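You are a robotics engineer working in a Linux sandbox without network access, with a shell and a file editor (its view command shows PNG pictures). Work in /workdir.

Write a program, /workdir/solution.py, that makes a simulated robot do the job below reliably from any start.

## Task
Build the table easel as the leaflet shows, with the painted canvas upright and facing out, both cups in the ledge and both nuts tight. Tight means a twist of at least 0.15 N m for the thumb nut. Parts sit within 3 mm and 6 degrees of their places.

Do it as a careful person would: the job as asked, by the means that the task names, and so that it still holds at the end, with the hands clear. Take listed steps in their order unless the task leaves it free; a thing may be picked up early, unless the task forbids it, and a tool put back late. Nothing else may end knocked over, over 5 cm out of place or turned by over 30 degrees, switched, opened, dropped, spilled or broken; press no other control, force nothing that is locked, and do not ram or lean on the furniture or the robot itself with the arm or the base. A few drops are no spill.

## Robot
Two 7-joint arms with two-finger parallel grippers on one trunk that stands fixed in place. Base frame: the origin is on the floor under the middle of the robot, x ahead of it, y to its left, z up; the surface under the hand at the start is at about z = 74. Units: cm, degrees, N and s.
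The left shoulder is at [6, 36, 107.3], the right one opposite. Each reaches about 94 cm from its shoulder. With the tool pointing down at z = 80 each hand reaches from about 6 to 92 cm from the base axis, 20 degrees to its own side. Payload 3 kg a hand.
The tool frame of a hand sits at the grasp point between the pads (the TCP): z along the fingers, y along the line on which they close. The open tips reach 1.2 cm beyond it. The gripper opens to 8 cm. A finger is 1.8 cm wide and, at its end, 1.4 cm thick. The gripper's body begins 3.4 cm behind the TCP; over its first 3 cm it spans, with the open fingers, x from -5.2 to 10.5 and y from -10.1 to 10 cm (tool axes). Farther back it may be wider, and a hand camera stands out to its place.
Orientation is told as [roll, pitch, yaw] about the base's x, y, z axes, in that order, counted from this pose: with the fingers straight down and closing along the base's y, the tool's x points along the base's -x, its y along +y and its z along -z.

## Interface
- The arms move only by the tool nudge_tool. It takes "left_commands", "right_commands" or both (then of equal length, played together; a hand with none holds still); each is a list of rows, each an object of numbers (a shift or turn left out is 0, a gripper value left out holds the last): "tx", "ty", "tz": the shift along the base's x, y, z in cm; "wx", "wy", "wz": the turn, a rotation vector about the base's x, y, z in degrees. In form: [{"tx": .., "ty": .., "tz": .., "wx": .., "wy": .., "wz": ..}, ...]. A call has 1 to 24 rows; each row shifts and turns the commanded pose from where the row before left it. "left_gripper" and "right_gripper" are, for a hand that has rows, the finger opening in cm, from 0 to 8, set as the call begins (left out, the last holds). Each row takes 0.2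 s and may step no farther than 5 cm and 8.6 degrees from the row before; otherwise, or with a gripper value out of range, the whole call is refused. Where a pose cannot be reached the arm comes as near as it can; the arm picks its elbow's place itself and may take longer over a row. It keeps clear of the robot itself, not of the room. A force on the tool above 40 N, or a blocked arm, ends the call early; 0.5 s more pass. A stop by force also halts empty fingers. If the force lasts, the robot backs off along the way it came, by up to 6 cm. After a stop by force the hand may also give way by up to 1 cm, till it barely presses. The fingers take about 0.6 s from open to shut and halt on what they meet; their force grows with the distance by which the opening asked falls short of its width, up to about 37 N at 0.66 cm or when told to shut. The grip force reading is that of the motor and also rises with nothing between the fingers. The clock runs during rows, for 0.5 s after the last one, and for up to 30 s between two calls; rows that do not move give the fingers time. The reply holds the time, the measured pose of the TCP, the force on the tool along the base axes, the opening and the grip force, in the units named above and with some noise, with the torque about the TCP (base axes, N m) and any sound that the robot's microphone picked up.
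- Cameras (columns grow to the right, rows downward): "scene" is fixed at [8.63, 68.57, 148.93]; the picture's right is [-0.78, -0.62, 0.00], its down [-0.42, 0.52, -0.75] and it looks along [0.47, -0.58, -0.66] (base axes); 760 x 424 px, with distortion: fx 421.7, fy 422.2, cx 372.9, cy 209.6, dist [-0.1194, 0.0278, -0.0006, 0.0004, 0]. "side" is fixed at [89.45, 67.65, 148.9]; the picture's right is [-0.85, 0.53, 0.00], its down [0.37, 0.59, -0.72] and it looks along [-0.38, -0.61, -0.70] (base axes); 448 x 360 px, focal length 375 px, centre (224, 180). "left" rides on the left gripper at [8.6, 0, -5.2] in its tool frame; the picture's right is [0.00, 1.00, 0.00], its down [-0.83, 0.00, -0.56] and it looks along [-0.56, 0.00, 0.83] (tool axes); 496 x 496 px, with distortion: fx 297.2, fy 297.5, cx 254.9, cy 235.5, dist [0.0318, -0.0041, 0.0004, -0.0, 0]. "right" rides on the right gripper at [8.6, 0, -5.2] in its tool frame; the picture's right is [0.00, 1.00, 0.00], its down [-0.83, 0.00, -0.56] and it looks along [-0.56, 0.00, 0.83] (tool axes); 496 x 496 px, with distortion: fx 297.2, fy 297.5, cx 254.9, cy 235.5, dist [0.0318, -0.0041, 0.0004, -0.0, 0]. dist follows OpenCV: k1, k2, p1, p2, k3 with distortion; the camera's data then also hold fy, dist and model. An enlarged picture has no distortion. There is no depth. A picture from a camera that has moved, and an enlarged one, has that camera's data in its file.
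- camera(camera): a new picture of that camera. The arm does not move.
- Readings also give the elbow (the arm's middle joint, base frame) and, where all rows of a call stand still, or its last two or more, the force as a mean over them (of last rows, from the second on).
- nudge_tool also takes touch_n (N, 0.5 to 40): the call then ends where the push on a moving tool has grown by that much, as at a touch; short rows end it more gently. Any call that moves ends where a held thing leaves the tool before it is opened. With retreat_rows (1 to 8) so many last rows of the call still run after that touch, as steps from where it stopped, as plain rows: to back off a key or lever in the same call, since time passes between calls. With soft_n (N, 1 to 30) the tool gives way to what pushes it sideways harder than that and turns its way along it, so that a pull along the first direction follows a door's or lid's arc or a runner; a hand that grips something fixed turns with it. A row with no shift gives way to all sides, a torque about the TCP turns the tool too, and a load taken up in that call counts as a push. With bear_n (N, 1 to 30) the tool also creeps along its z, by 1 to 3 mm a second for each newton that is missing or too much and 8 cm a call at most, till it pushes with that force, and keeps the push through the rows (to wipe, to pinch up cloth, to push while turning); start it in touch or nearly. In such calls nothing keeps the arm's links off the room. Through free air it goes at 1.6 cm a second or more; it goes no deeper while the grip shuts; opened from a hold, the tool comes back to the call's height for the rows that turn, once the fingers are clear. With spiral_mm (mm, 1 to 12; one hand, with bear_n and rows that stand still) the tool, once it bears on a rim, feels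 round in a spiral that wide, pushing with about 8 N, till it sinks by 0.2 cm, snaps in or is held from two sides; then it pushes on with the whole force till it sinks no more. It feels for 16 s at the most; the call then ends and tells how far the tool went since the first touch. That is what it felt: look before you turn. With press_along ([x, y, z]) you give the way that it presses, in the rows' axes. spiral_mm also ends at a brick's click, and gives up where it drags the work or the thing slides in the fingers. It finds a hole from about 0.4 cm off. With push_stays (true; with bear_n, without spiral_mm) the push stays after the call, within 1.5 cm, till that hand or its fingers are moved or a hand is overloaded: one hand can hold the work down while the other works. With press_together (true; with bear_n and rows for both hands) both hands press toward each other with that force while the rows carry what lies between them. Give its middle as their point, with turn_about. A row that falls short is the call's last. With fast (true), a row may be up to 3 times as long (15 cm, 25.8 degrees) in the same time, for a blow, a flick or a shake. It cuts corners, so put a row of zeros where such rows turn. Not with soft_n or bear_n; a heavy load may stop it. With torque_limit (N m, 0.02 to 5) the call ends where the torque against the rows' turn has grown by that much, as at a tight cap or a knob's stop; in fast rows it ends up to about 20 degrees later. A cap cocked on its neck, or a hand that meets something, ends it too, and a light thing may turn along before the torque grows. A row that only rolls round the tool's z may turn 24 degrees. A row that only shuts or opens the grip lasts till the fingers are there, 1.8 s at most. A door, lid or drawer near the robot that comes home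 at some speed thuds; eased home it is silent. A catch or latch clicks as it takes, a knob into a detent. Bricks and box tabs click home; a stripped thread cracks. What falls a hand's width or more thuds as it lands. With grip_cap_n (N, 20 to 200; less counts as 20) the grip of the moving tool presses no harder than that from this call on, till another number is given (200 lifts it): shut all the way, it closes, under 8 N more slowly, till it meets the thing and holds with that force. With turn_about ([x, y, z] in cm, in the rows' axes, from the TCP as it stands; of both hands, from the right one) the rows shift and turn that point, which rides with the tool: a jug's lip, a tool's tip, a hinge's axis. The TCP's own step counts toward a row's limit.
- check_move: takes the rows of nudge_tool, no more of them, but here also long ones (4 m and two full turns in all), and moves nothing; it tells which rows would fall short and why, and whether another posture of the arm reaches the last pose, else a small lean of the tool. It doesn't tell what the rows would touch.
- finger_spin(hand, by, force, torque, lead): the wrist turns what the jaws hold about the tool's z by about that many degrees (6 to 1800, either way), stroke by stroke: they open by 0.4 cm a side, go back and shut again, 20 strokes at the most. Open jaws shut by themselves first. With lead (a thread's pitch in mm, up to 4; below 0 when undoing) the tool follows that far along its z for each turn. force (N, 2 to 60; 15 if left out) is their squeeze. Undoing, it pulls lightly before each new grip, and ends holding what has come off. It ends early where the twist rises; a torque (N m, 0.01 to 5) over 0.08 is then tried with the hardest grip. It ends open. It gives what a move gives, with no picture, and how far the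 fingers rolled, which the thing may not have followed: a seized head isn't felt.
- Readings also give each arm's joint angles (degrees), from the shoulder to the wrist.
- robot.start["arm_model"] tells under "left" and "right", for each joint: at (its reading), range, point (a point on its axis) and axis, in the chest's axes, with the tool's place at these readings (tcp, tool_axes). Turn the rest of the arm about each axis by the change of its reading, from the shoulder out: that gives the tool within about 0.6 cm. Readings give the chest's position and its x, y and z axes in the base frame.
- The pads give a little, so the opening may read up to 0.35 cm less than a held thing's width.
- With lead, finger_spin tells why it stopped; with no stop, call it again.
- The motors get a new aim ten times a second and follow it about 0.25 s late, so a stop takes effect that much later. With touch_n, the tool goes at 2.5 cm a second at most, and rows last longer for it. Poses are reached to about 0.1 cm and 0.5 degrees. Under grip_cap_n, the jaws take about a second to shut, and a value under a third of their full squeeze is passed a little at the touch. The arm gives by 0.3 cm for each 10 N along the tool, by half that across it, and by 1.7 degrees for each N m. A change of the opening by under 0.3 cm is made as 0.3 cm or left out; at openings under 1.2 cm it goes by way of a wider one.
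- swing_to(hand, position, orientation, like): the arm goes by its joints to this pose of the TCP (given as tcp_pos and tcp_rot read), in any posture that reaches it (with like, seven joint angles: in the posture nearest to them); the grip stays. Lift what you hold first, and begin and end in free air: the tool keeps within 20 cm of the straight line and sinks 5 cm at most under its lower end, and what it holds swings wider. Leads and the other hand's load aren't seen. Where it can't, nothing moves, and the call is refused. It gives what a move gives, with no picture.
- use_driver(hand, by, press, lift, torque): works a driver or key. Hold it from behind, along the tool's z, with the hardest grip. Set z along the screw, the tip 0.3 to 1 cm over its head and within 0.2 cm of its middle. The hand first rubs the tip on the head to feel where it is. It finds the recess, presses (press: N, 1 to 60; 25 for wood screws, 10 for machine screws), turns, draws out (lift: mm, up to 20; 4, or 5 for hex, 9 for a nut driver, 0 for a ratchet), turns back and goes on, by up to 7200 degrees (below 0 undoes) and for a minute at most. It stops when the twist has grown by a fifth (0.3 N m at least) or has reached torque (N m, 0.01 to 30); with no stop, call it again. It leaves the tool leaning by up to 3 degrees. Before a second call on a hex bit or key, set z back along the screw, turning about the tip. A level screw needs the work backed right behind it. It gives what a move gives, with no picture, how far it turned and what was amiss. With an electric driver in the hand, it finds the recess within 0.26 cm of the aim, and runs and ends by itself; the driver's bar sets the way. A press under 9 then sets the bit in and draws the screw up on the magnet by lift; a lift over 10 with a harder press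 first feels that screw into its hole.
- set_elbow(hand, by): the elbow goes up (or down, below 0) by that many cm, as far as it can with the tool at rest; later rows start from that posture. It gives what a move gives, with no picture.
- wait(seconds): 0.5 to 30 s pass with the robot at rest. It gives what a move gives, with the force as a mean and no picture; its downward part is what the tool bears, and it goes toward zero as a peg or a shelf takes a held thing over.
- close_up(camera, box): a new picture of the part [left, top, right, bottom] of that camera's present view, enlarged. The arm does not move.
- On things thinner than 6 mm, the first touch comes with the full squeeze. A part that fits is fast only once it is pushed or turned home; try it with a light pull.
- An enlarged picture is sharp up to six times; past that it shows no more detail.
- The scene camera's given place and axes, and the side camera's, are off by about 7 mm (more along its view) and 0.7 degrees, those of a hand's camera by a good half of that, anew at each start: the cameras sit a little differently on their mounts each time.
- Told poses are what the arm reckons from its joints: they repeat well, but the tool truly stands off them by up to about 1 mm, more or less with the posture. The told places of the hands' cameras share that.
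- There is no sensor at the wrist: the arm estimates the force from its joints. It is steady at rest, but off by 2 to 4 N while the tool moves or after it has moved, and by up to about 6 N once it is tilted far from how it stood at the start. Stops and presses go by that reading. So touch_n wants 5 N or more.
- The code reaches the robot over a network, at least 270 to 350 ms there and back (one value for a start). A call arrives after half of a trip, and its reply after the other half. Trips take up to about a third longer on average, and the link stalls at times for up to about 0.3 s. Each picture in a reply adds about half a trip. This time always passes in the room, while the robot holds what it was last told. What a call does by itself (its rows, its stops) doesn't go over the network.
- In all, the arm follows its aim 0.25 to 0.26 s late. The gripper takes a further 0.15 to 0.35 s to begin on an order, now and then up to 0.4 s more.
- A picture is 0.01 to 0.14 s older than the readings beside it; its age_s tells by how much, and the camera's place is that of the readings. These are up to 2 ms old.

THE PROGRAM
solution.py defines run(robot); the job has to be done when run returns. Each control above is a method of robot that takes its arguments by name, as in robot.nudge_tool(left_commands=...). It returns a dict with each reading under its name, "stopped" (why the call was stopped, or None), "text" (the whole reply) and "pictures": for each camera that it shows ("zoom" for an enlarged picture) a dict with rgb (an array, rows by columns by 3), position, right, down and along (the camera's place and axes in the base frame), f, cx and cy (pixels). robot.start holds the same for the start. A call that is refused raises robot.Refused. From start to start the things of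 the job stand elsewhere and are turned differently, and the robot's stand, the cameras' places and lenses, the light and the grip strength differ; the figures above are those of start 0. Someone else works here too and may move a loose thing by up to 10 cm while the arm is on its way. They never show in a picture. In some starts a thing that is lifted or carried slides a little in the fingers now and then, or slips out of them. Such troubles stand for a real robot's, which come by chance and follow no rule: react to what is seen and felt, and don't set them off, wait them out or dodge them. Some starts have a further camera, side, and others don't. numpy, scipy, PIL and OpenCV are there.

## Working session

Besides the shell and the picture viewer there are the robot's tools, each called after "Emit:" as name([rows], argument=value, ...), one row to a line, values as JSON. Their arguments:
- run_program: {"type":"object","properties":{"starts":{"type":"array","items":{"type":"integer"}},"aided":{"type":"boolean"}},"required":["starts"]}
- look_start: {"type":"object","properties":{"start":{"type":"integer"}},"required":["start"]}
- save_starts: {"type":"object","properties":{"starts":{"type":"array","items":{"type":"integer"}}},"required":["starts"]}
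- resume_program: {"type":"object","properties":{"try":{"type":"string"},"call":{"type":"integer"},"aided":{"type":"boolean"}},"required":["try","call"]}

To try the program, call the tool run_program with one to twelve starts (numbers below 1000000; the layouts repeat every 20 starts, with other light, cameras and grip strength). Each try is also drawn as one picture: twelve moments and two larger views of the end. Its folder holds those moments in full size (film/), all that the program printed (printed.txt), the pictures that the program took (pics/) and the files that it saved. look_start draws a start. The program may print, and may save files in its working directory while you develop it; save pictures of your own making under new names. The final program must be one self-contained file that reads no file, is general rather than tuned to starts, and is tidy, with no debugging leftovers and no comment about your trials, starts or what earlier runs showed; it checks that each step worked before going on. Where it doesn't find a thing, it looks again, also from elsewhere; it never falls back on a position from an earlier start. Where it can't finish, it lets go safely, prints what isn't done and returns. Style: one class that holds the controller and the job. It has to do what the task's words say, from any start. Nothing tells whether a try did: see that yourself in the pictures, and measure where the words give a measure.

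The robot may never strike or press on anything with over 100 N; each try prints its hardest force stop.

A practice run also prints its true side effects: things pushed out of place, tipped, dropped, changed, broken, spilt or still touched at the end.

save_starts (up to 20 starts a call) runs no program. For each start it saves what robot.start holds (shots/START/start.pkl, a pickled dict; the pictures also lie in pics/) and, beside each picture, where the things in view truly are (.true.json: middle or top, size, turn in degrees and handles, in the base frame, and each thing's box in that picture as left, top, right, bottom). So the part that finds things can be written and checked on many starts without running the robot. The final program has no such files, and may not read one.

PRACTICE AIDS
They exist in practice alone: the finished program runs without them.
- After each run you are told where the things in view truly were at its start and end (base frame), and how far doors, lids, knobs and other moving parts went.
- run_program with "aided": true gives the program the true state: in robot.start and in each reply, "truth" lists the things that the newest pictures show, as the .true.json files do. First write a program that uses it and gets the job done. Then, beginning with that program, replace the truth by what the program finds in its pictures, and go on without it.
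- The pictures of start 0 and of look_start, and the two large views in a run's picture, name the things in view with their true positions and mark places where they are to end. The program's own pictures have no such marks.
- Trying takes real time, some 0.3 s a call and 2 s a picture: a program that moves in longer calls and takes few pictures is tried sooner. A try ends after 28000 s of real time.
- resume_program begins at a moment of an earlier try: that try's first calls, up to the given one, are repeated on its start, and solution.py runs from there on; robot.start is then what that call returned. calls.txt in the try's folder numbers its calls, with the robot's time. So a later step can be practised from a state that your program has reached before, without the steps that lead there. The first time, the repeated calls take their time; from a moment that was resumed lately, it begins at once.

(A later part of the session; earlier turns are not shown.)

```bash
cd /workdir; cat src/x_dev.py src/x_run1.py; cat runs/050_start278/log.txt | cut -c1-1500; cat tmp/common.py tmp/simk.py
```

```text
import json, pickle, time, os, traceback
np.set_printoptions(precision=2, suppress=True, linewidth=170)
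CFG = json.load(open('/workdir/tmp/dev.json'))




_print = print
def print(*a, **k):
    if k or not CFG.get('keep', 1): return _print(*a, **k)
    import sys
    if sys.exc_info()[0] not in (None, RuntimeError, Enough, AssertionError): a = (*a, traceback.format_exc()[-600:])
    with open('log.txt', 'a') as f: _print(*a, file=f)
    _print(f'[{Proxy.calls}]', ' '.join(map(str, a)).replace('; the commanded pose is now the measured one', '')[-300:])


class Enough(BaseException): pass


class Proxy:
    calls = 0
    def __init__(s, robot, n=0):
        s.robot = robot; s.n = n; s.start = robot.start; s.Refused = robot.Refused; s.truth = robot.start.get('truth')
    def __getattr__(s, name):
        f = getattr(s.robot, name)
        def call(**k):
            s.n += 1; Proxy.calls = s.n
            r = f(**k)
            s.last = r
            return r
        return call


class Dev(EaselBuilder):
    verbose = CFG.get('verbose', 1)
    def log(self, *a):
        if self.verbose:
            with open('log.txt' if CFG.get('keep', 1) else '/dev/stdout', 'a') as f: print(f'[{self.robot.n}]', *a, file=f)
    def view_of(self, hand, picture):
        v = super().view_of(hand, picture); v.n = self.robot.n
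        v.state = pickle.dumps(self.state())
        if CFG.get('keep', 1): pickle.dump((hand, picture, v.state), open(f'v{v.n:03d}.pkl', 'wb'))
        return v
    def state(self):
        things = [{k: v for k, v in vars(t).items() if k != 'shape' or t.kind == 'cloth'} for t in self.things]
        d = {k: v for k, v in vars(self).items() if k not in ('robot', 'locate', 'troubles', 'holds_used', 'holds_failed', 'drop_at', 'drops', 'things', 'base', 'board', 'lens', 'readings', 'body_points', 'finger_points', 'part_points', 'table')}
        return dict(d=d, things=things, n=self.robot.n, table=None if self.table is None else np.packbits(self.table),
                    readings={k: v for k, v in self.readings.items() if k not in ('pictures', 'truth')})
    def restore(self, st):
        vars(self).update(st['d']); self.readings = st['readings']
        self.table = None if st['table'] is None else np.unpackbits(st['table'])[:GRID_SIZE[0] * GRID_SIZE[1]].reshape(GRID_SIZE)
        self.things = [Record(**{'shape': SHAPES.get(t['kind']), 'seat': None, 'parts': (), **t}) for t in st['things']]
        for t in self.things:
            if t.seat is not None: t.seat = min((s for k, s in STEPS), key=lambda s: abs(s - t.seat).sum())
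        if self.things and 'calibrated' not in st['d']: self.calibrated = set(HANDS)
        self.base = next((t for t in self.things if t.kind == 'base'), None)
        self.board = next((t for t in self.things if t.kind == 'board'), None)
    def checkpoint(self, name):
        pickle.dump((self.state(), {h: dict(self.lens[h]) for h in HANDS}), open(f'state_{name}.pkl', 'wb'))
        self.log(f'== {name} cpu {time.process_time():.0f}')
    def fit(self, thing, views, slack, *a, **k):
        r = super().fit(thing, views, slack, *a, **k); r.marks = [Dev.mark]
        if any(thing is t for t in self.things) or thing.kind in ('stud', 'easel'):
            sh = apply(r.place, thing.shape.middle) - apply(thing.place, thing.shape.middle); tu = difference(thing.place, r.place)[1]
            if self.verbose > 1 or min(r.supports) < 0.5:
                self.log(f'  fit {thing.kind}@{thing.carrier} v{getattr(views[-1], "n", 0)} sup', np.array(r.supports), 'n=%d' % r.found, 'd', sh, tu.round(1))
            if r.found and CFG.get('keep', 1):
                v = views[-1]; f = f'o{v.n:03d}.png'
                im = cv2.imread(f) if os.path.exists(f) else cv2.resize(v.lens['rgb'][:, :, ::-1], None, fx=1.5, fy=1.5)
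                for u in r.marks[-1].pixels: cv2.circle(im, tuple(np.rint((u + .5) * 1.5 - .5).astype(int).tolist()), 1, (255, 0, 0) if thing.carrier in HANDS else (0, 0, 255), -1)
                cv2.imwrite(f, im)
        return r
    def edge_points(self, *a):
        Dev.mark = super().edge_points(*a)
        return Dev.mark
    def act(self, control, **a):
        s = super().act(control, **a)
        hand = a.get('hand') or ('left' if 'left_commands' in a else 'right')
        opts = {k: v for k, v in a.items() if not k.endswith('commands')}
        if s or (self.verbose > 1 and (set(opts) & {'bear_n', 'touch_n', 'by'})):
            self.log(' ', control, hand, opts, '->', s, 'F', self.readings[hand + '_wrist_force'], 'at', self.tool(hand)[:3, 3], 'op', self.opening(hand))
        if ('spiral_mm' in a or control == 'finger_spin') and self.verbose > 1 or 'thud' in self.readings['text'] or 'click' in self.readings['text']:
            self.log('   text:', [l for l in self.readings['text'].split('\n') if not l.startswith(('left_', 'right_', 'chest', 'clock'))])
        return s
    def can_follow(self, hand, path):
        ok = super().can_follow(hand, path)
        if not ok: self.log('  cannot follow', hand, 'to', path[-1][:3, 3].round(), 'top %.0f' % max(p[2, 3] for p in path), getattr(self.robot, 'last', {}).get('text', '')[:200])
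        return ok
    def shortfall(self, *a):
        r = super().shortfall(*a)
        if self.verbose > 1: self.log('  shortfall %.2f' % r)
        return r
    def take(self, hand, thing, hold):
        t = self.where(thing) @ hold.frame
        self.log('take', thing.kind, hand, 'at', t[:3, 3].round(1), 'z', t[:3, 2], 'x', t[:3, 0])
        return super().take(hand, thing, hold)
    drop_at = None
    drops = 0
    def travel(self, hand, goal, grip=None):
        th = self.held(hand); d = CFG.get('drop')
        if th and d and traceback.extract_stack()[-2].name in d.get('in', ['line_up']) and self.drops < d['max']:
            if not hasattr(Dev, 'rng'): Dev.rng = np.random.default_rng(d.get('seed', 0) + int(self.lens['left']['rgb'].sum()))
            if not hasattr(Dev, 'first'): Dev.first = Dev.rng.integers(d.get('spread', 1))
            if sum(t.seat is not None for t in self.things) >= Dev.first and self.troubles < d.get('again', 1) and Dev.rng.random() < d['p'].get(th.kind, 0): self.drop_at = Dev.rng.uniform(*d['range']); self.drops += 1
        return super().travel(hand, goal, grip)
    def follow(self, hand, path, *a, **k):
        if self.drop_at is None: return super().follow(hand, path, *a, **k)
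        th = self.held(hand); pts = np.array([self.tool(hand)[:3, 3]] + [p[:3, 3] for p in path])
        s = np.cumsum(length(np.diff(pts, axis=0))); n = min(int(np.searchsorted(s, s[-1] * self.drop_at)), len(path) - 1); self.drop_at = None
        super().follow(hand, path[:n], rest=0)
        at = apply(self.where(th), th.shape.middle)
        super().follow(hand, path[n:n + 1], grip=self.opening(hand) + 1.5, rest=4)
        self.set_grip(hand, 0)
        self.log('DROP', th.kind, at.round(1), 'on base', apply(inverse(self.base.place), at).round(1))
        return 'the held thing left the tool'
    def lumps(self, kind, views, *a):
        r = super().lumps(kind, views, *a); self.log('lumps', kind, [(len(l), l.mean(0).round(1)) for l in r], 'views', [v.n for v in views])
        return r
    def identify(self, kind, views, lump):
        k = len(self.things)
        if CFG.get('keep', 1): pickle.dump((kind, [v.n for v in views], lump), open(f'id{self.robot.n}.pkl', 'wb'))
        super().identify(kind, views, lump)
        self.log('identify', kind, [(apply(t.place, t.shape.middle).round(1), t.place[2, :3]) for t in self.things[k:]])
    def search(self, views):
        super().search(views)
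        self.log('missing', [k for k in KINDS if self.missing(k)])
        self.checkpoint(f't{self.robot.n}')
    def do_step(self, kind, seat):
        if kind in CFG.get('upset', {}) and kind not in Dev.upsets and self.loose(kind):
            Dev.upsets.append(kind); th = self.loose(kind)[0]
            rng = np.random.default_rng(int(self.lens['left']['rgb'].sum()) + len(kind))
            ways = self.ways_to_take(th, th.shape.lifts + th.shape.grasps)
            if ways:
                w = ways[0]; start = th.place; self.park(OTHER[w.hand]); self.take(w.hand, th, w.hold)
                roll = rng.uniform(*CFG['upset'][kind])
                for r in (roll, -roll, 0.8 * roll, -0.8 * roll, 0.6 * roll, -0.6 * roll):
                    goal = shifted(start, (12 + (kind == 'canvas') * 2) * Z + 3 * X * (start[0, 3] < 52)) @ pose(turn=r * X) @ inverse(th.place)
                    if self.effort(w.hand, goal, 8, self.obstacles([th])) < 3:
                        self.travel(w.hand, goal); self.set_grip(w.hand, 8); self.forget(th)
                        self.log('UPSET', kind, round(r)); self.move(w.hand, shifted(goal, 5 * Z))
                        break
                raise RuntimeError('upset')
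        return super().do_step(kind, seat)
    upsets = []
    def persist(self, *a):
        self.troubles = 0
        return super().persist(*a)
    def free_hands(self):
        self.troubles = getattr(self, 'troubles', 0) + 1
        self.log('free_hands')
        if self.troubles > CFG.get('tries', 99): raise Enough('dev: enough')
        return super().free_hands()
    def inspect(self, thing):
        n = self.robot.n; keep = self.locate; out = []
        def spy(t, *a, **k):
            keep(t, *a, **k)
            if t is thing: out.append(difference(t.seat, t.place))
        self.locate = spy
        try: return super().inspect(thing)
        finally:
            del self.locate
            self.log('inspect', thing.kind, *[f'{s} {t.round(1)}' for s, t in out])
    def show(self):
        self.log('; '.join(f'{t.kind} {apply(self.where(t), t.shape.middle).round(1)}' for t in self.things if t.carrier != 'base'))


def make(robot):
    if 'arm_model' in robot.start and not CFG.get('state'):
        return Dev(Proxy(robot))
    st, lens = pickle.load(open(CFG['state'], 'rb'))
    p = Proxy(robot, st['n'])
    p.start = {**st['readings'], 'pictures': lens}
    b = Dev(p); b.restore(st)
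    for t in b.things:
        if t.carrier == 'base' and t.kind in ('rail', 'canvas'): t.place = dict(STEPS)[t.kind]
    return b


def offline(f, start=None):
    st = pickle.load(open(f, 'rb'))
    st = st[0] if len(st) == 2 else pickle.loads(st[2])
    i = int(f.split('_start')[1].split('/')[0])
    class R: Refused = Exception
    R.start = pickle.load(open(f'/workdir/shots/{i % 20}/start.pkl', 'rb'))
    if os.path.exists(os.path.dirname(f) + '/start.pkl'): R.start = pickle.load(open(os.path.dirname(f) + '/start.pkl', 'rb'))
    b = Dev(Proxy(R)); b.restore({**st, 'd': {**st['d']}})
    CFG['keep'] = 0
    return b
def run(robot):
    b = make(robot)
    first = CFG.get('first', -2)
    if first <= -2: pickle.dump(robot.start, open('start.pkl', 'wb'))
    try:
        if CFG.get('survey'): b.look_round((0, 0, 0)); b.show()
        if first <= -2:
            assert b.persist(b.find_parts)
            if b.verbose: b.show()
            b.checkpoint('-1')
        if first <= -1 < CFG.get('last', 99):
            assert b.persist(b.position_base); b.checkpoint('0')
        for i, (kind, seat) in enumerate(STEPS):
            if first <= i < CFG.get('last', 99):
                assert b.persist(b.do_step, kind, seat); b.checkpoint(str(i + 1))
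        b.troubles = 0; b.free_hands(); print('FINISHED')
    except (RuntimeError, Enough, AssertionError):
        print(traceback.format_exc()[-200:])
[22]   fit board@None v19 sup [0.64 0.58 0.89 0.5  0.47 0.78] n=180 d [-0.05 -0.24 -0.02] [0.  0.  0.6]
[22]   fit board@None v19 sup [0.43 0.46 0.48 0.4  0.31 0.42] n=116 d [-0.32 -0.2  -0.02] [ 0.  -0.   0.2]
[70] board [47.3 23.3 74.4]; leaflet [83.3  5.8 87.2]; canvas [57.8  1.  82.3]; base [58.2 23.5 76.1]; ledge [54.9 48.7 75.8]; rail [49.4  2.1 75.8]; upright [36.4 49.5 75.8]; upright [41.4 49.2 75.8]; stretcher [46.  45.5 75.8]; brace [35.9  9.8 75.6]; brace [35.7  2.  75.5]; brace [35.4 -5.7 75.6]; brace [ 35.1 -13.4  75.6]; nut [42.7  4.  75.4]; nut [ 94.7 -52.3  75.2]; cloth [ 42.8 -38.9  76.2]; cloth [ 72.5 -36.4  76.2]; holder [57.8  1.  75.3]; cup [ 43.6 -16.6  76.7]; cup [ 53.7 -13.5  76.6]
[70] == -1 cpu 55
[72] take base left at [62.7 18.3 76.3] z [-0.  0. -1.] x [-0.98 -0.19  0.  ]
[88]   nudge_tool left {'touch_n': 5} -> stopped in row 8 (left hand): the force on the tool changed by as much as was asked; the commanded pose now lies on the row's line, as far along as the tool got F [0.4, -0.9, -2.3] at [55.07 19.99 76.38] op 3.0
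[93] == 0 cpu 57
[93] free_hands
FINISHED
import sys; sys.path.insert(0,'/workdir/src')
from devtools import *
G=load_src(['x_dev']); globals().update(G)
def getview(b,d,n):
    keep=b.state()
    hand,pic,st=pickle.load(open(f'{d}/v{n:03d}.pkl','rb')); b.restore(pickle.loads(st)); v=EaselBuilder.view_of(b,hand,pic); v.n=n
    b.restore(keep); return v
def numbers(d): return sorted(int(os.path.basename(f)[1:-4]) for f in glob.glob(d+"/v*.pkl"))
# simk.py step seed layouts : planner test of one step, earlier ones taken as done
from sim import *
def upto(L,k):
    b=load(L); b.base.place=b.site()
    for t in b.loose_in(WORK_SPACE,b.site(),('cup','nut')): t.place=next(b.free_places(t,t.place[:3,3]))
    for kind,seat in STEPS[:k]:
        t=b.loose(kind)[0]; t.carrier='base'; t.place=t.seat=seat
    for h in HANDS: b.set_tool(h,pose((58,58*SIDE[h],112),20*SIDE[h]*Z)@TOOL_DOWN); b.readings[h+'_joint angles']=b.posture(h,b.tool(h))
    return b
if __name__=='__main__':
    k,seed=int(sys.argv[1]),int(sys.argv[2]); kind,seat=STEPS[k]
    for L in map(int,sys.argv[3:]):
        b=upto(L,k); rng=np.random.default_rng(seed*100+L); t0=time.process_time()
        if seed: disturb(b,rng,b.loose(kind)[0],seed%2)
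        th=b.loose(kind)[0]; at=apply(th.place,th.shape.middle).round(), th.place[2,:3].round()
        costs=[[round(b.way_to_seat(th,h,g,seat,{})[0],2) for g in th.shape.grasps] for h in HANDS]
        try: b.do_step(kind,seat)
        except RuntimeError as e: b.note('!!',e)
        print(L,*at,np.array(costs).ravel(),'%.0fs'%(time.process_time()-t0),' '.join(b.notes),file=sys.stdout,flush=True)
```

```bash
cd /workdir; cat src/d_find.py src/d_search.py
```

```text
    # ------------------------------------------------------------ finding the parts

    def survey(self, shift=(0, 0, 0)):
        """Pictures of the whole table from above."""
        views = []
        for hand in HANDS:
            if not self.held(hand):
                self.park(OTHER[hand])
                for spot in SURVEY_SPOTS[hand]:
                    camera = pose(turn=18 * Y) @ TOOL_DOWN @ self.mount[hand]
                    tool = placed_at(camera, np.add(spot, shift)) @ inverse(self.mount[hand])
                    while self.strain(hand, [tool]) > 0.3 and tool[0, 3] > 50:
                        tool = shifted(tool, -2 * X)
                    self.travel(hand, tool, grip=8)
                    views.append(self.snap(hand))
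        return views

    def masked(self, view, layer):
        """A layer of the view with NaN where something known stands."""
        covered = np.zeros(layer.shape, np.uint8)
        for body in self.blockers(view):
            local = apply(inverse(self.camera(view)), body.corners)
            if local[:, 2].min() > 1:
                outline = cv2.convexHull(self.project(view.lens, local).astype(np.int32))
                cv2.fillConvexPoly(covered, outline, 1)
        return np.float32(np.where(cv2.dilate(covered, np.ones((7, 7))), np.nan, layer))

    def look_up(self, view, layer, grid):
        """A layer's values where the view shows a grid of points; NaN outside the picture."""
        pixels = self.project(view.lens, apply(inverse(self.camera(view)), grid))
        return cv2.remap(np.float32(layer), np.float32(pixels), None, cv2.INTER_LINEAR,
                         borderValue=np.nan)

    def plans(self, views, layer, height):
        """Each view's layer laid on the table's grid at a height; NaN where it is hidden."""
        return np.array([self.look_up(view, self.masked(view, layer(view)), CELLS + height * Z)
                         for view in views])

    @staticmethod
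    def merged(plans, unseen=0.2):
        """The mean of the plans, with a fixed value where none shows anything."""
        count = np.isfinite(plans).sum(0)
        return np.float32(np.where(count, np.nansum(plans, 0) / np.maximum(count, 1), unseen))

    @staticmethod
    def stencil(solids, frame, border):
        """Weights that add up a plan inside these solids' outline and subtract it just outside."""
        outlines = [apply(frame, body.corners)[:, 1::-1] / CELL for body in solids]
        half = int(max(np.abs(outline).max() for outline in outlines) + border / CELL + 3)
        inside = np.zeros((2 * half + 1,) * 2, np.uint8)
        for outline in outlines:
            fine = np.rint((outline + half) * 16).astype(np.int32)
            cv2.fillConvexPoly(inside, cv2.convexHull(fine), 1, shift=4)
        distance = cv2.distanceTransform(1 - inside, cv2.DIST_L2, 3) * CELL
        ring = (distance > 0.2) & (distance < border)
        return (inside / inside.sum() - ring / ring.sum()).astype(np.float32)

    @staticmethod
    def peaks(score, count, gap):
        """The places and values of a plan's highest hills."""
        tops = np.argwhere((score == cv2.dilate(score, np.ones((int(gap / CELL) | 1,) * 2)))
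                           & (score > score.max() / 10))
        tops = tops[np.argsort(-score[tuple(tops.T)])[:count]]
        return [(CELLS[i, j], score[i, j]) for i, j in tops]

    @staticmethod
    def resting(model, up, yaw, spot=(0, 0, 0)):
        """The part's pose with this axis up, its middle over the spot and its foot at it."""
        frame = pose(turn=yaw * Z) @ pose(turn=180 * X if up[2] < -0.9 else swing(up, Z))
        middle, foot = apply(frame, model.middle), apply(frame, model.corners)[:, 2].min()
        return shifted(frame, np.subtract(spot, [*middle[:2], foot]))

    def matches(self, model, up, plan, allowed, border=1.0, yaws=None, count=4):
        """The best places for the part's outline in a plan, each with its score."""
        if yaws is None:
            yaws = np.linspace(0, 360, 2 * int(12 + 2 * model.size), endpoint=False)
        found = []
        for yaw in yaws:
            kernel = self.stencil(model.solids, self.resting(model, up, yaw), border)
            score = cv2.filter2D(plan, -1, kernel, borderType=cv2.BORDER_REPLICATE) * allowed
            found += [(value, yaw, spot) for spot, value in self.peaks(score, count, 3)]
        chosen = []
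        for value, yaw, spot in sorted(found, key=lambda match: -match[0]):
            if len(chosen) < count and value > 0.3 and not any(
                    length(spot - s) < 2 and abs((yaw - y + 180) % 360 - 180) < 25 + 400 * (
                        len(model.turns) > 4) for _, y, s in chosen):
                chosen.append((value, yaw, spot))
        return chosen

    def nearest_views(self, views, point, count=3):
        """The views that have a point nearest to their middle."""
        def offside(view):
            pixel = self.project(view.lens, apply(inverse(self.camera(view)), point))
            return length(pixel - np.array(view.warm.shape[::-1]) * [0.5, 0.4])
        return sorted(views, key=offside)[:count]

    def fit_guess(self, kind, place, views):
        """Fits a part from a guessed place; it lies level unless it leans on something."""
        model = SHAPES[kind]
        views = self.nearest_views(views, apply(place, model.middle))
        level = self.fit(new_thing(kind, place), views, [0.4, 0.4, 0.04, 0.1, 0.1, 3])
        if level.support > 0.8:
            return level
        leaning = self.fit(new_thing(kind, place), views, [0.4, 0.4, 0.4, 4, 4, 3])
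        sunk = any(corner[2] < self.surface_under(corner) - 0.4
                   for corner in apply(leaning.place, model.corners))
        return leaning if leaning.found > 1.2 * level.found and not sunk else level

    def find_furniture(self, views):
        """Finds the table's green top, the parts board on it and the leaflet behind that."""
        green = self.merged(self.plans(views, lambda view: view.green, TABLE_TOP), 0)
        patches = ndimage.label(ndimage.binary_opening(green > 0.6, iterations=3))[0]
        large = (np.bincount(patches.ravel()) * CELL ** 2 > 100)[patches] & (patches > 0)
        if not large.any():
            raise RuntimeError("the table is not in view")
        found = self.matches(SHAPES["board"], Z, 1 - green, self.hull_of(large), 3,
                             range(-120, -59))
        if not found:
            raise RuntimeError("the parts board is not in view")
        _, yaw, spot = found[0]
        self.board = self.add_thing("board", pose(spot + TABLE_TOP * Z, yaw * Z))
        self.locate(self.board, self.nearest_views(views, self.board.place[:3, 3], 6),
                    [0.7, 0.7, 0.02, 0.01, 0.01, 0.7], needed=0)
        self.table = self.hull_of(large | self.near_board(5))
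        white = self.merged(self.plans(views, self.whiteness, TABLE_TOP), 0)
        foot = Record(solids=[prism(rectangle(0, 0, 42, 6), 0, 1)], middle=np.zeros(3), turns=[0],
                      corners=np.zeros((1, 3)))
        found = self.matches(foot, Z, 1 - green + white, self.table, 3, range(-120, -59, 2))
        for _, yaw, spot in found:
            if apply(inverse(self.board.place), spot)[1] > 18:
                self.add_thing("leaflet", pose(spot + TABLE_TOP * Z, yaw * Z) @ pose(-3 * Y))
                break

    @staticmethod
    def hull_of(cells):
        """The cells of the table's grid that lie within the convex hull of these."""
        outline = cv2.convexHull(np.argwhere(cells)[:, ::-1].astype(np.int32))
        return cv2.fillConvexPoly(np.zeros(GRID_SIZE, np.uint8), outline, 1)

    @staticmethod
    def whiteness(view):
        return ((view.brightness > 160) | (view.warmth > 0.08)) & ~view.warm & ~view.green

    def find_cloths(self, views):
        """Adds the bulky things that lie on the table beside the board."""
        green = self.merged(self.plans(views, lambda view: view.green, TABLE_TOP), 1)
        covered = np.uint8((green < 0.3) & ~self.near_board(1)) * self.table
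        disc = cv2.getStructuringElement(cv2.MORPH_ELLIPSE, (int(8 / CELL),) * 2)
        patches, count = ndimage.label(cv2.morphologyEx(covered, cv2.MORPH_OPEN, disc))
        for number in range(1, count + 1):
            outline = cv2.boxPoints(cv2.minAreaRect(np.float32(CELLS[patches == number, :2])))
            self.add_thing("cloth", pose(TABLE_TOP * Z), shape([prism(outline, 0, 4.5, (0, 1))]))

    def near_board(self, margin):
        """The cells of the table's grid that lie within a margin round the board."""
        local = np.abs(apply(inverse(self.board.place), CELLS))
        return (local[..., 0] < 41 + margin) & (local[..., 1] < 15 + margin)

    def missing(self, kind):
        """How many parts of this kind have no known place."""
        return SHAPES[kind].count - sum(thing.kind == kind for thing in self.things)

    def spot_parts(self, kind, views):
        """Adds the parts of this kind that the survey shows and that aren't known yet."""
        model, guesses, count = SHAPES[kind], [], 3 + 2 * self.missing(kind)
        allowed, yaws = cv2.dilate(self.table, np.ones((9, 9))), [0] if kind == "nut" else None
        for up in model.rests if len(self.calibrated) == 2 else model.rests[:1]:
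            top = TABLE_TOP + BOARD_THICKNESS + np.ptp(model.corners @ up)
            if kind == "canvas":
                plan = self.merged(self.plans(views, self.whiteness, top)) ** 2
                allowed, yaws = self.near_board(10), range(0, 180, 3)
            else:
                plan = self.merged(self.plans(views, lambda view: view.warm, top - 0.3))
            for value, yaw, spot in self.matches(model, up, plan, allowed, yaws=yaws, count=count):
                guesses.append((value, self.resting(model, up, yaw,
                                                    spot + self.surface_under(spot) * Z)))
        fits = []
        for value, place in sorted(guesses, key=lambda guess: -guess[0])[:count + 2]:
            fit = self.fit_guess(kind, place, views)
            fits.append((value * self.merit(fit), fit))
        for _, fit in sorted(fits, key=lambda rated: -rated[0]):
            if self.missing(kind) and fit.support > 0.45 and self.is_vacant(model, fit.place):
                self.add_thing(kind, fit.place)

    def is_vacant(self, model, place):
        """Whether the part could be at this place without lying inside another one or the table."""
        core = apply(place, (model.corners + 2 * model.middle) / 3)
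        return self.clearance(core, self.obstacles([self.board])) > -0.1

    def glints(self, views):
        """Places where something small and grey, such as a steel cup, stands out on the table."""
        def corners(view):
            strength = cv2.cornerMinEigenVal(view.brightness / np.median(view.brightness), 5)
            wood = cv2.dilate(np.uint8(view.warm), np.ones((9, 9)))
            return np.sqrt(strength.clip(0)) * (1 - wood)

        plans = self.plans(views, corners, TABLE_TOP + 2.7)
        seen = np.isfinite(plans)
        blurred = np.array([cv2.GaussianBlur(plan, (0, 0), 1 / CELL)
                            for plan in np.nan_to_num(plans)])
        score = np.exp(self.merged(np.where(seen, np.log(blurred + 1e-3), np.nan), -7))
        background = cv2.medianBlur(cv2.resize(score, None, fx=0.2, fy=0.2), 5)
        score -= 2 * background.repeat(5, 0).repeat(5, 1)
        spots = self.peaks(score * cv2.dilate(self.table, np.ones((13, 13))), 8, 5)
        return [spot + self.surface_under(spot) * Z for spot, _ in spots]

    def spot_cups(self, views):
        """Takes a close look at each glint, till both cups are known."""
        for spot in self.glints(views):
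            room = self.clearance(np.array([spot + 1.6 * Z]), self.obstacles([self.board]), 0)
            if self.missing("cup") and room > 0.5:
                with contextlib.suppress(RuntimeError):
                    self.examine_glint(spot)

    def best_cup(self, spot, view):
        """The fit of a cup that stands, lies or leans on the board's edge near this spot."""
        levels = list({self.surface_under(spot + (x, y, 0)) for x, y in circle(0, 0, 3, 8)})
        guesses, lean = [(Z, 0)] * 10 + [(X, yaw) for yaw in range(0, 180, 8)], 0.5
        if len(levels) > 1:
            guesses, lean = guesses + [(unit(3 * Z + X), yaw) for yaw in range(0, 360, 15)], 10
        foot = np.array([*spot[:2], np.mean(levels)])
        places = [self.resting(SHAPES["cup"], up, yaw, foot + pose(turn=137 * k * Z)[:3, 0])
                  for k, (up, yaw) in enumerate(guesses)]
        for slack, keep in ((0.9, 5), (0.4, 2), (0.2, 1)):
            fits = [self.fit(new_thing("cup", place), [view],
                             [slack, slack, 0.1 + lean / 30, lean, lean, 8]) for place in places]
            fits.sort(key=lambda fit: -fit.support * min(1, fit.found / 30)
                      - 0.3 * self.is_steel(fit.place, view))
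            places = [fit.place for fit in fits[:keep]]
        return fits[0]

    def examine_glint(self, spot):
        """Adds a cup if there is one at this spot; a slanting look tells which end is open."""
        hand, model = self.nearest_hand(spot), SHAPES["cup"]
        around = apply(pose(spot), prism(rectangle(0, 0, 5, 5), 0, 3.6).corners)
        self.park(OTHER[hand])
        views = [self.look_at(hand, around, 22)]
        fit = self.best_cup(spot, views[0])
        if fit.support < 0.3 or not self.is_steel(fit.place, views[0]):
            return
        axis = fit.place[:3, 2] * np.sign(fit.place[0, 2])
        yaw = np.degrees(np.arctan2(axis[1], axis[0])) * (abs(axis[2]) < 0.7)
        for turn in (0, 180, 60):
            views.append(self.look_at(hand, around, 22, yaw + turn, -15))
            fit = self.fit(new_thing("cup", fit.place), views, [0.3, 0.3, 0.4, 3, 3, 3])
            sight = unit(self.camera(views[-1])[:3, 3] - apply(fit.place, model.middle))
            place = fit.place if sight @ fit.place[:3, 2] > 0 else fit.place @ CUP_FLIP
            if fit.support < 0.4 or not self.is_vacant(model, place):
                return
            if sight @ place[:3, 2] > 0.35:
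                place = place if self.is_mouth(place, views[-1]) else place @ CUP_FLIP
                self.add_thing("cup", frame_of(place[:3, 3], place[:3, 2], Z + X / 1000))
                return

    def is_steel(self, place, view):
        """Whether the view is grey with bright spots where the cup would be.

        The steel may mirror some of the table's green.
        """
        middle = apply(inverse(self.camera(view)) @ place, SHAPES["cup"].middle)
        disc = [middle + (x, y, 0) for r in (0.3, 0.6, 0.9, 1.2) for x, y in circle(0, 0, r)]
        pixels = self.project(view.lens, np.array(disc)).T[::-1]
        coloured, brightness = (ndimage.map_coordinates(np.float32(layer), pixels, order=1)
                                for layer in (view.green / 5 + view.warm, view.brightness))
        bright, dark = np.percentile(brightness, (95, 15))
        return coloured.mean() < 0.11 and bright > 1.25 * dark

    def is_mouth(self, place, view):
        """Whether the cup's upper end has a thin, bright rim; its bottom is an even mirror."""
        rings = [[(x, y, 3.4) for x, y in circle(0, 0, r)] for r in np.linspace(1.25, 1.55, 7)]
        pixels = self.project(view.lens, apply(inverse(self.camera(view)) @ place, rings))
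        values = np.log(ndimage.map_coordinates(view.brightness, pixels.T[::-1], order=1) + 5)
        return np.median((values[:, 2:] - values[:, :-2]).max(1)) > 0.2

    # ------------------------------------------------------------ searching for a dropped part

    def views_round(self, points, distance):
        """Slanting pictures of these points from all sides."""
        views = []
        for hand in HANDS:
            self.park(OTHER[hand])
            for yaw in (30, 90, 150):
                with contextlib.suppress(RuntimeError):
                    views.append(self.look_at(hand, points, distance, -SIDE[hand] * yaw, -4))
        return views

    def unexplained(self, kind, view):
        """A layer: 1 at this kind's colour, -2 at other colours, 0 where something known is."""
        coloured = np.uint8(self.whiteness(view) if kind == "canvas" else view.warm)
        coloured = cv2.morphologyEx(coloured, cv2.MORPH_CLOSE, np.ones((7, 7)))
        return np.nan_to_num(self.masked(view, 3.0 * coloured - 2))

    def lumps(self, kind, views, frame, ranges):
        """The largest unknown bodies of this kind's colour that rest on something, as points."""
        grid = apply(frame, np.moveaxis(np.mgrid[ranges], 0, 3))
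        flat = grid.reshape(-1, grid.shape[2], 3)
        layers = np.nan_to_num([self.look_up(view, self.unexplained(kind, view), flat)
                                for view in views])
        votes = ((layers > 0).sum(0) * (layers >= 0).all(0)).reshape(grid.shape[:3])
        labels, _ = ndimage.label(votes > 1)
        weights = np.bincount(labels.ravel(), (votes.ravel() - 1).clip(0) ** 2)
        lumps = [grid[(labels == label) & (votes > 1)] for label in np.argsort(-weights)[:8]]
        bodies = self.obstacles()
        return [lump for lump in lumps if len(lump) > 20 and self.clearance(lump, bodies) < 1][:3]

    def outline_poses(self, kind, views, lump):
        """Poses in which the part's outline best covers what is unexplained in the views."""
        model, random = SHAPES[kind], self.random
        faces = model.solids[0].faces - model.middle
        normals = np.cross(faces[:, 1] - faces[:, 0], faces[:, 2] - faces[:, 0])
        pick = random.choice(len(faces), 250, p=length(normals) / length(normals).sum())
        points = (random.dirichlet((1, 1, 1), 250)[..., None] * faces[pick]).sum(1)
        layers = [cv2.GaussianBlur(self.unexplained(kind, view), (0, 0), 2) for view in views]
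        middles, turns = random.choice(lump, 1200), Rotation.random(1200, random).as_matrix()
        scores = np.full(1200, -np.inf)
        for width in np.geomspace(1, 0.05, 70):
            moved = middles + random.normal(0, 1.5 * width, middles.shape)
            nudges = Rotation.from_rotvec(random.normal(0, width / 3, middles.shape))
            turned = nudges.as_matrix() @ turns
            cloud, values = points @ turned.transpose(0, 2, 1) + moved[:, None], 0
            for view, layer in zip(views, layers):
                sight = unit(view.told[:3, 3] - lump.mean(0))
                facing = np.abs(sight @ turned @ unit(normals[pick]).T)
                values += (np.nan_to_num(self.look_up(view, layer, cloud)) * facing).mean(1)
            better = values > scores
            middles[better], turns[better] = moved[better], turned[better]
            scores[better] = values[better]
        return [frame_of(middles[k], turns[k, :, 2], turns[k, :, 0]) @ pose(-model.middle)
                for k in np.argsort(-scores) if scores[k] > scores.max() / 2]

    def identify(self, kind, views, lump):
        """Adds a part of this kind if one, in any pose, fits the lump."""
        model, centre, places = SHAPES[kind], pose(SHAPES[kind].middle), []
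        for place in self.outline_poses(kind, views, lump):
            twins = [place @ pose(turn=turn * Z) for turn in model.turns]
            place = max(twins, key=lambda twin: max(twin[2, :3] @ up for up in model.rests))
            gaps = (difference(place @ centre, other @ centre) for other in places)
            if len(places) < 70 and all(length(s) + length(t) / 15 > 1.7 for s, t in gaps):
                places.append(place)
        for slack, keep in ((0.4, 6), (0.2, 2), (0.1, 1)):
            fits = [self.fit(new_thing(kind, place), views, [slack] * 3 + [15 * slack] * 3)
                    for place in places]
            fits = sorted(fits, key=self.merit, reverse=True)[:keep]
            places = [fit.place for fit in fits]
        if fits and fits[0].support > 0.45 and self.is_vacant(model, places[0]):
            self.add_thing(kind, places[0])

    def search(self, survey):
        """Searches the easel, then the table, for missing parts that may lie anyhow."""
        for kind, on_easel in itertools.product(WOODEN_KINDS, (True, False)):
            if not self.missing(kind):
                continue
            if on_easel:
                views = self.views_round(apply(self.base.place, WORK_SPACE.corners), 36)
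                lumps = self.lumps(kind, views, self.base.place, ROUND_EASEL)
            else:
                lumps = self.lumps(kind, survey, self.board.place, ROUND_BOARD)
            for lump in lumps:
                if self.missing(kind):
                    self.identify(kind, self.views_round(lump, 28), lump)
```

```bash
cd /workdir; cat src/c_vision.py; sed -n 322,352p src/a_model.py; ls runs/050_start278
```

```text
    # ------------------------------------------------------------ pictures

    @staticmethod
    def told_camera(picture):
        return frame_of(picture["position"], picture["along"], picture["right"])

    @staticmethod
    def white_balance(rgb):
        """Gains that give the green table top the same colour in any light."""
        red, green, blue = np.moveaxis(rgb + 1.0, 2, 0)
        table = rgb[(green * green > 1.16 * red * blue) & (green > 1.03 * red)]
        return TABLE_COLOUR / np.median(table, axis=0) if len(table) > 2000 else np.ones(3)

    def camera(self, view):
        """The camera's pose for a view, corrected for how it sits on the hand."""
        return view.told @ self.mount_error[view.hand]

    @staticmethod
    def project(lens, local):
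        """Pixels of points that are given in the camera's frame."""
        slopes = local[..., :2] / np.maximum(local[..., 2:], 0.5)
        return slopes * lens["f"] + [lens["cx"], lens["cy"]]

    def snap(self, hand, points=None, margin=1.0):
        """A picture from a hand's camera, enlarged to these points if any are given."""
        lens = self.lens[hand]
        size = np.array(lens["rgb"].shape[1::-1])
        low, high = np.zeros(2), size
        if points is not None:
            camera = self.tool(hand) @ self.mount[hand] @ self.mount_error[hand]
            local = apply(inverse(camera), points)
            pixels = np.clip(self.project(lens, local), 0, size)
            side = np.ptp(pixels, axis=0).max() + 2 * margin * lens["f"] / np.median(length(local))
            side = np.clip(side, size.min() / 5, size.min())
            low = np.clip((pixels.min(0) + pixels.max(0) - side) / 2, 0, size - side)
            high = low + side
        box = [int(value) for value in (*low, *high)]
        view = self.view_of(hand, self.robot.close_up(camera=hand, box=box)["pictures"]["zoom"])
        self.bias[hand] = self.bias[hand] @ inverse(self.tool(hand)) @ view.frames[hand]
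        return view

    def view_of(self, hand, picture):
        """A picture with its edges and colours, and what stood in view when it was taken."""
        rgb = cv2.GaussianBlur(np.float32(picture["rgb"] * self.gains[hand]), (0, 0), 0.9)
        red, green, blue = np.moveaxis(rgb + 1, 2, 0)
        channels = np.dstack([rgb.mean(2), 0.8 * (red - blue), 0.8 * (green - (red + blue) / 2)])
        told = self.told_camera(picture)
        frames = {carrier: self.tool(carrier) for carrier in HANDS}
        frames[hand] = told @ inverse(self.mount[hand])
        view = Record(
            hand=hand, lens=picture, told=told, frames=frames, brightness=channels[..., 0],
            slopes=[cv2.Sobel(channels, -1, dx, 1 - dx, scale=1 / 8) for dx in (1, 0)],
            warmth=np.log(red / blue), greenness=np.log(green * green / (red * blue)) / 2,
            hands=self.bodies(gripper_solids(self.opening(hand))[:-1], frames[hand])
            + self.bodies(gripper_solids(self.opening(OTHER[hand])), frames[OTHER[hand]]))
        view.green = (view.greenness > 0.09) & (green > 1.04 * red)
        view.warm = (view.warmth > 0.32) & (red > 1.02 * green)
        return view

    def blockers(self, view, without=()):
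        """What may hide something in this view."""
        bodies = list(view.hands)
        for thing in self.things:
            if not any(thing is other for other in (self.board, *without)):
                place = self.frame(thing.carrier, view) @ thing.place
                bodies += self.bodies(thing.shape.solids, place)
        return bodies

    @staticmethod
    def hidden(points, eye, bodies, margin):
        """Which points have a body, grown by the margin, between them and the eye."""
        result = np.zeros(len(points), bool)
        rays = eye - points
        for body in bodies:
            share = np.clip(((body.middle - points) * rays).sum(1) / (rays * rays).sum(1), 0, 1)
            near = length(points + rays * share[:, None] - body.middle) < body.radius + 0.5
            if near.any():
                rate = rays[near] @ body.planes[:, :3].T + 1e-9
                cross = (margin - points[near] @ body.planes[:, :3].T - body.planes[:, 3]) / rate
                result[near] |= (np.where(rate < 0, cross, 0).max(1).clip(0)
                                 < np.where(rate > 0, cross, 1).min(1).clip(None, 1))
        return result

    # ------------------------------------------------------------ fitting a model to pictures

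    def edge_points(self, model, place, view, camera, blockers):
        """The model's edge points that show in a view, and how each moves across its edge."""
        eye = camera[:3, 3]
        facing = (model.normals * unit(apply(inverse(place), eye) - model.points)[:, None]).sum(2)
        outline = (facing.max(1) > 0) & (facing.min(1) <= 0)
        crease = model.sharp & (facing.min(1) > 0) & (facing.max(1) > 0.15)
        keep = np.flatnonzero(outline | crease)
        points = apply(place, model.points[keep])
        local = apply(inverse(camera), points)
        pixels = self.project(view.lens, local)
        ahead = apply(inverse(camera) @ place, model.points[keep] + 0.01 * model.along[keep])
        along = (self.project(view.lens, ahead) - pixels) * local[:, 2:] / view.lens["f"] / 0.01
        seen = ((pixels > 4) & (pixels < np.array(view.warm.shape[::-1]) - 5)).all(1)
        seen &= (local[:, 2] > 2) & (length(along) > 0.25)
        seen &= ~self.hidden(points, eye, self.bodies(model.solids, place), -0.02)
        seen[seen] = ~self.hidden(points[seen], eye, blockers, 0.1)
        across, local = unit(along[seen])[:, ::-1] * [1, -1], local[seen]
        rate = np.column_stack([across, -(across * local[:, :2]).sum(1) / local[:, 2]])
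        edge = model.edge[keep[seen]]
        return Record(points=points[seen], pixels=pixels[seen], across=across,
                      rate=rate * view.lens["f"] / local[:, 2:] @ camera[:3, :3].T,
                      scale=view.lens["f"] / local[:, 2],
                      weight=np.minimum(1, 4 / np.bincount(edge)[edge]) ** 0.5)

    @staticmethod
    def edge_profiles(view, marks, reach, colour):
        """How strong an edge the picture has at each pixel step across the model's edges."""
        across = marks.across[:, None]
        along = across[..., ::-1] * [1, -1]
        spots = marks.pixels[:, None] + np.arange(-reach, reach + 1)[:, None] * across

        def sample(image, offset):
            return cv2.remap(image, (spots + offset).astype(np.float32), None, cv2.INTER_LINEAR)

        dx, dy = (sum(sample(s, k * along) for k in (-2, 0, 2)) / 3 for s in view.slopes)
        strength = length(dx * across[..., :1] + dy * across[..., 1:])
        strength -= 1.2 * length(dx * along[..., :1] + dy * along[..., 1:])
        if colour == "warm":
            warm = view.warm.astype(np.float32)
            strength *= np.maximum(sample(warm, 3 * across), sample(warm, -3 * across))
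        return strength.clip(0)

    @staticmethod
    def motion_rates(marks, frame):
        """Pixels that each edge point moves per cm and per degree along a frame's axes."""
        spin = np.radians(np.cross(marks.points - frame[:3, 3], marks.rate))
        return np.hstack([marks.rate @ frame[:3, :3], spin @ frame[:3, :3]])

    def best_alignment(self, profiles, rates, weights, middle):
        """The change, in standard deviations, that puts most edge points on edges."""
        reach = profiles.shape[1] // 2
        response = profiles / (profiles + 4)
        rows = np.arange(len(profiles))[:, None]
        mean, spread = np.zeros(len(middle)), np.eye(len(middle))
        for width in np.geomspace(max(reach / 8, 1.5), 1, 6):
            wide = ndimage.maximum_filter1d(response, 2 * int(width) + 1, axis=1)
            wide = ndimage.gaussian_filter1d(wide, width, axis=1) + response / 3
            wide = wide * weights[:, None]
            trials = self.random.multivariate_normal(mean, spread, 700, method="cholesky")
            trials[0], trials[1] = mean, 0
            columns = np.clip(np.rint(rates @ trials.T).astype(int) + reach, 0, 2 * reach)
            scores = wide[rows, columns].sum(0) / weights.sum()
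            best = trials[np.argsort(0.003 * ((trials - middle) ** 2).sum(1) - scores)[:25]]
            mean, spread = best[:8].mean(0), 1.3 * np.cov(best.T) + 0.04 * spread
        return best[0]

    @staticmethod
    def nearest_edges(profiles):
        """Offset and strength of the edge that lies nearest the middle of each profile."""
        steps = np.arange(1, profiles.shape[1] - 1) - profiles.shape[1] // 2
        before, here, after = profiles[:, :-2], profiles[:, 1:-1], profiles[:, 2:]
        merit = np.where((here >= before) & (here > after), here, 0) * np.exp(-steps ** 2 / 8)
        pick = (np.arange(len(profiles)), merit.argmax(1))
        bend = np.minimum(before[pick] - 2 * here[pick] + after[pick], -1e-6)
        offset = steps[pick[1]] + np.clip((before[pick] - after[pick]) / bend / 2, -1, 1)
        return offset, here[pick] * (merit[pick] > 0)

    def fit(self, thing, views, slack, axes=np.eye(4), search=True, calibrate=False):
        """The thing's place that agrees best with the edges in the views.

        slack: how far off it may be, in cm and degrees along the axes. With calibrate, the
        camera's mount is fitted too. Each view but the last may wobble a little, as the arm's
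        error changes with its posture. The result's support is the share of the edges found.
        """
        model, pivot = thing.shape, axes
        if thing.carrier not in HANDS:
            pivot = placed_at(axes, apply(thing.place, model.middle))
        blockers = [self.blockers(view, (thing, *thing.parts)) for view in views]
        slack = np.r_[slack, [0.4] * 6 * calibrate, [0] * 3, [0.05] * 3 * (len(views) - 1)]
        state, searches = np.zeros(len(slack)), 2 * search
        for step in range(searches + 5):
            change = state * slack
            place = pivot @ pose(change[:3], change[3:6]) @ inverse(pivot) @ thing.place
            remount = pose(change[6:9], change[9:12]) if calibrate else np.eye(4)
            marks, rates = [], []
            for number, view in enumerate(views):
                wobble = slice(len(slack) - 3 * number - 3, len(slack) - 3 * number)
                camera = shifted(self.camera(view) @ remount, change[wobble])
                frame = self.frame(thing.carrier, view)
                marks.append(self.edge_points(model, frame @ place, view, camera, blockers[number]))
                rate = np.zeros((len(marks[-1].points), len(slack)))
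                rate[:, :6] = self.motion_rates(marks[-1], frame @ pivot)
                if calibrate:
                    rate[:, 6:12] = -self.motion_rates(marks[-1], camera)
                rate[:, wobble] = -marks[-1].rate
                rates.append(rate * slack)
            rates = np.concatenate(rates)
            if len(rates) < 8:
                return Record(place=thing.place, support=0, supports=[0] * len(views), found=0,
                              expected=0)
            narrow = 0.3 ** step
            reach = int(np.clip(2.5 * narrow * np.median(length(rates)), 6, 90))
            profiles = np.concatenate([
                self.edge_profiles(view, mark, reach if step < searches else 5, model.colour)
                for view, mark in zip(views, marks) if len(mark.points)])
            weights = np.concatenate([mark.weight for mark in marks])
            if step < searches:
                free = 12 if calibrate else 6
                middle = -state[:free] / narrow * (step == 0)
                state[:free] += narrow * self.best_alignment(
                    profiles, narrow * rates[:, :free], weights, middle)
                continue
            offsets, strengths = self.nearest_edges(profiles)
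            tolerance = 0.6 + 0.008 * np.concatenate([mark.scale for mark in marks])
            trust = weights * strengths / (strengths + 5) / (0.6 * tolerance) ** 2
            update = np.zeros(len(state))
            for _ in range(4):
                misses = (offsets - rates @ update) / tolerance
                heavy = rates.T * (trust / (1 + misses ** 2) ** 1.5)
                normal = heavy @ rates + np.eye(len(state))
                update = np.linalg.solve(normal, heavy @ offsets - state)
            state += update
        found = weights * (np.abs(misses) < 1.3) * np.minimum(1, strengths / 2.5)
        cuts = np.cumsum([len(mark.points) for mark in marks])[:-1]
        return Record(place=place, remount=remount, found=found.sum(), expected=weights.sum(),
                      support=found.sum() / weights.sum(),
                      supports=[part.sum() / max(whole.sum(), 4) for part, whole in
                                zip(np.split(found, cuts), np.split(weights, cuts))])

    @staticmethod
    def merit(fit):
        """How well a fit does against others: many edges found, and few missed."""
        return fit.support ** 2 * fit.found
        "canvas": shape(
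            [prism(rectangle(0, 0, 15, 1.6), 0, 15)],
            colour="white", count=1, rests=[Z], turns=[0], lead=0.6, lifts=[],
            peeks=((6, 3.6), (2, 1.8)),
            grasps=[grasp((1.5 * s, 0, 13.9), -Z, s * X, 0, 1.6) for s in both]),
        "rail": shape(
            [prism(rectangle(0, 0, 17, 5), 0, 1.8)],
            [e for s in both for z, facing in ((1.8, 1), (0, -1))
             for e in rim(circle(6 * s, 1.2, 0.42, 16), z, facing)]
            + rim(rectangle(0, -0.97, 15.44, 1.9), 0, -1),
            colour="warm", count=1, rests=[Z, -Z, Y, -Y], turns=[0], lead=3.0,
            peeks=((4, 10.5), (1, 6.5)), lifts=upset_holds(5, 5),
            grasps=[grasp((x, 0, 1.5), -Z, s * X, 0, 5, abs(x) / 5)
                    for x in (-4, -2, 0, 2, 4) for s in both]),
        "nut": shape(
            [prism(circle(0, 0, 1.23), 0, 1.2, (0.08, 0.08))], rim(circle(0, 0, 0.335, 12), 1.2),
            colour="warm", count=2, rests=[Z], turns=range(0, 360, 30), lead=1.2,
            lifts=[grasp(offset * q @ X + 1.65 * Z, -Z, q @ X, tilt, 2.45, 0.8)
                   for tilt, offset in ((22, 0.3), (44, -0.2), (-22, -0.3)) for q in twelfths]
            + [grasp(0.6 * (q @ X + Z), -q @ X, q @ Y, 0, 1.2) for q in quarters],
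            grasps=[grasp((0, 0, 1.45), -Z, q @ X, 0, 2.45) for q in twelfths]),
        "cup": shape(
            [prism(circle(0, 0, 1.5), 0, 3.4, (0.1, 0))], rim(circle(0, 0, 1.4), 3.4),
            count=2, rests=[Z, X, -Z], turns=range(0, 360, 30), lead=1.0,
            lifts=[grasp((1.7 + 0.7 * s) * Z, -s * Z, q @ X, 0, 3) for q in twelfths for s in both]
            + [grasp(0.15 * q @ X + 0.8 * Z, Z, q @ X, -42, 3, 0.5) for q in twelfths]
            + [grasp(1.7 * Z, -X, s * Z, 0, 3) for s in both]
            + [grasp(0.8 * X + 1.7 * Z, -X, s * Y, 0, 3.4, 1) for s in both],
            grasps=[grasp(offset * q @ X + 2.8 * Z, -Z, q @ X, tilt, 3, dislike)
                    for tilt, offset, dislike in ((-30, 0, 0), (-48, 0.15, 1.5))
                    for q in twelfths]),
calls.txt
film
film.png
log.txt
o019.png
o039.png
o057.png
o075.png
o077.png
o082.png
o085.png
o093.png
pics
printed.txt
solution.py
start.pkl
state_-1.pkl
state_0.pkl
v005.pkl
v008.pkl
v011.pkl
v016.pkl
v019.pkl
v022.pkl
v027.pkl
v030.pkl
v033.pkl
v036.pkl
v039.pkl
v045.pkl
v048.pkl
v051.pkl
v054.pkl
v057.pkl
v061.pkl
v064.pkl
v067.pkl
v070.pkl
v075.pkl
v077.pkl
v082.pkl
v085.pkl
v093.pkl
```

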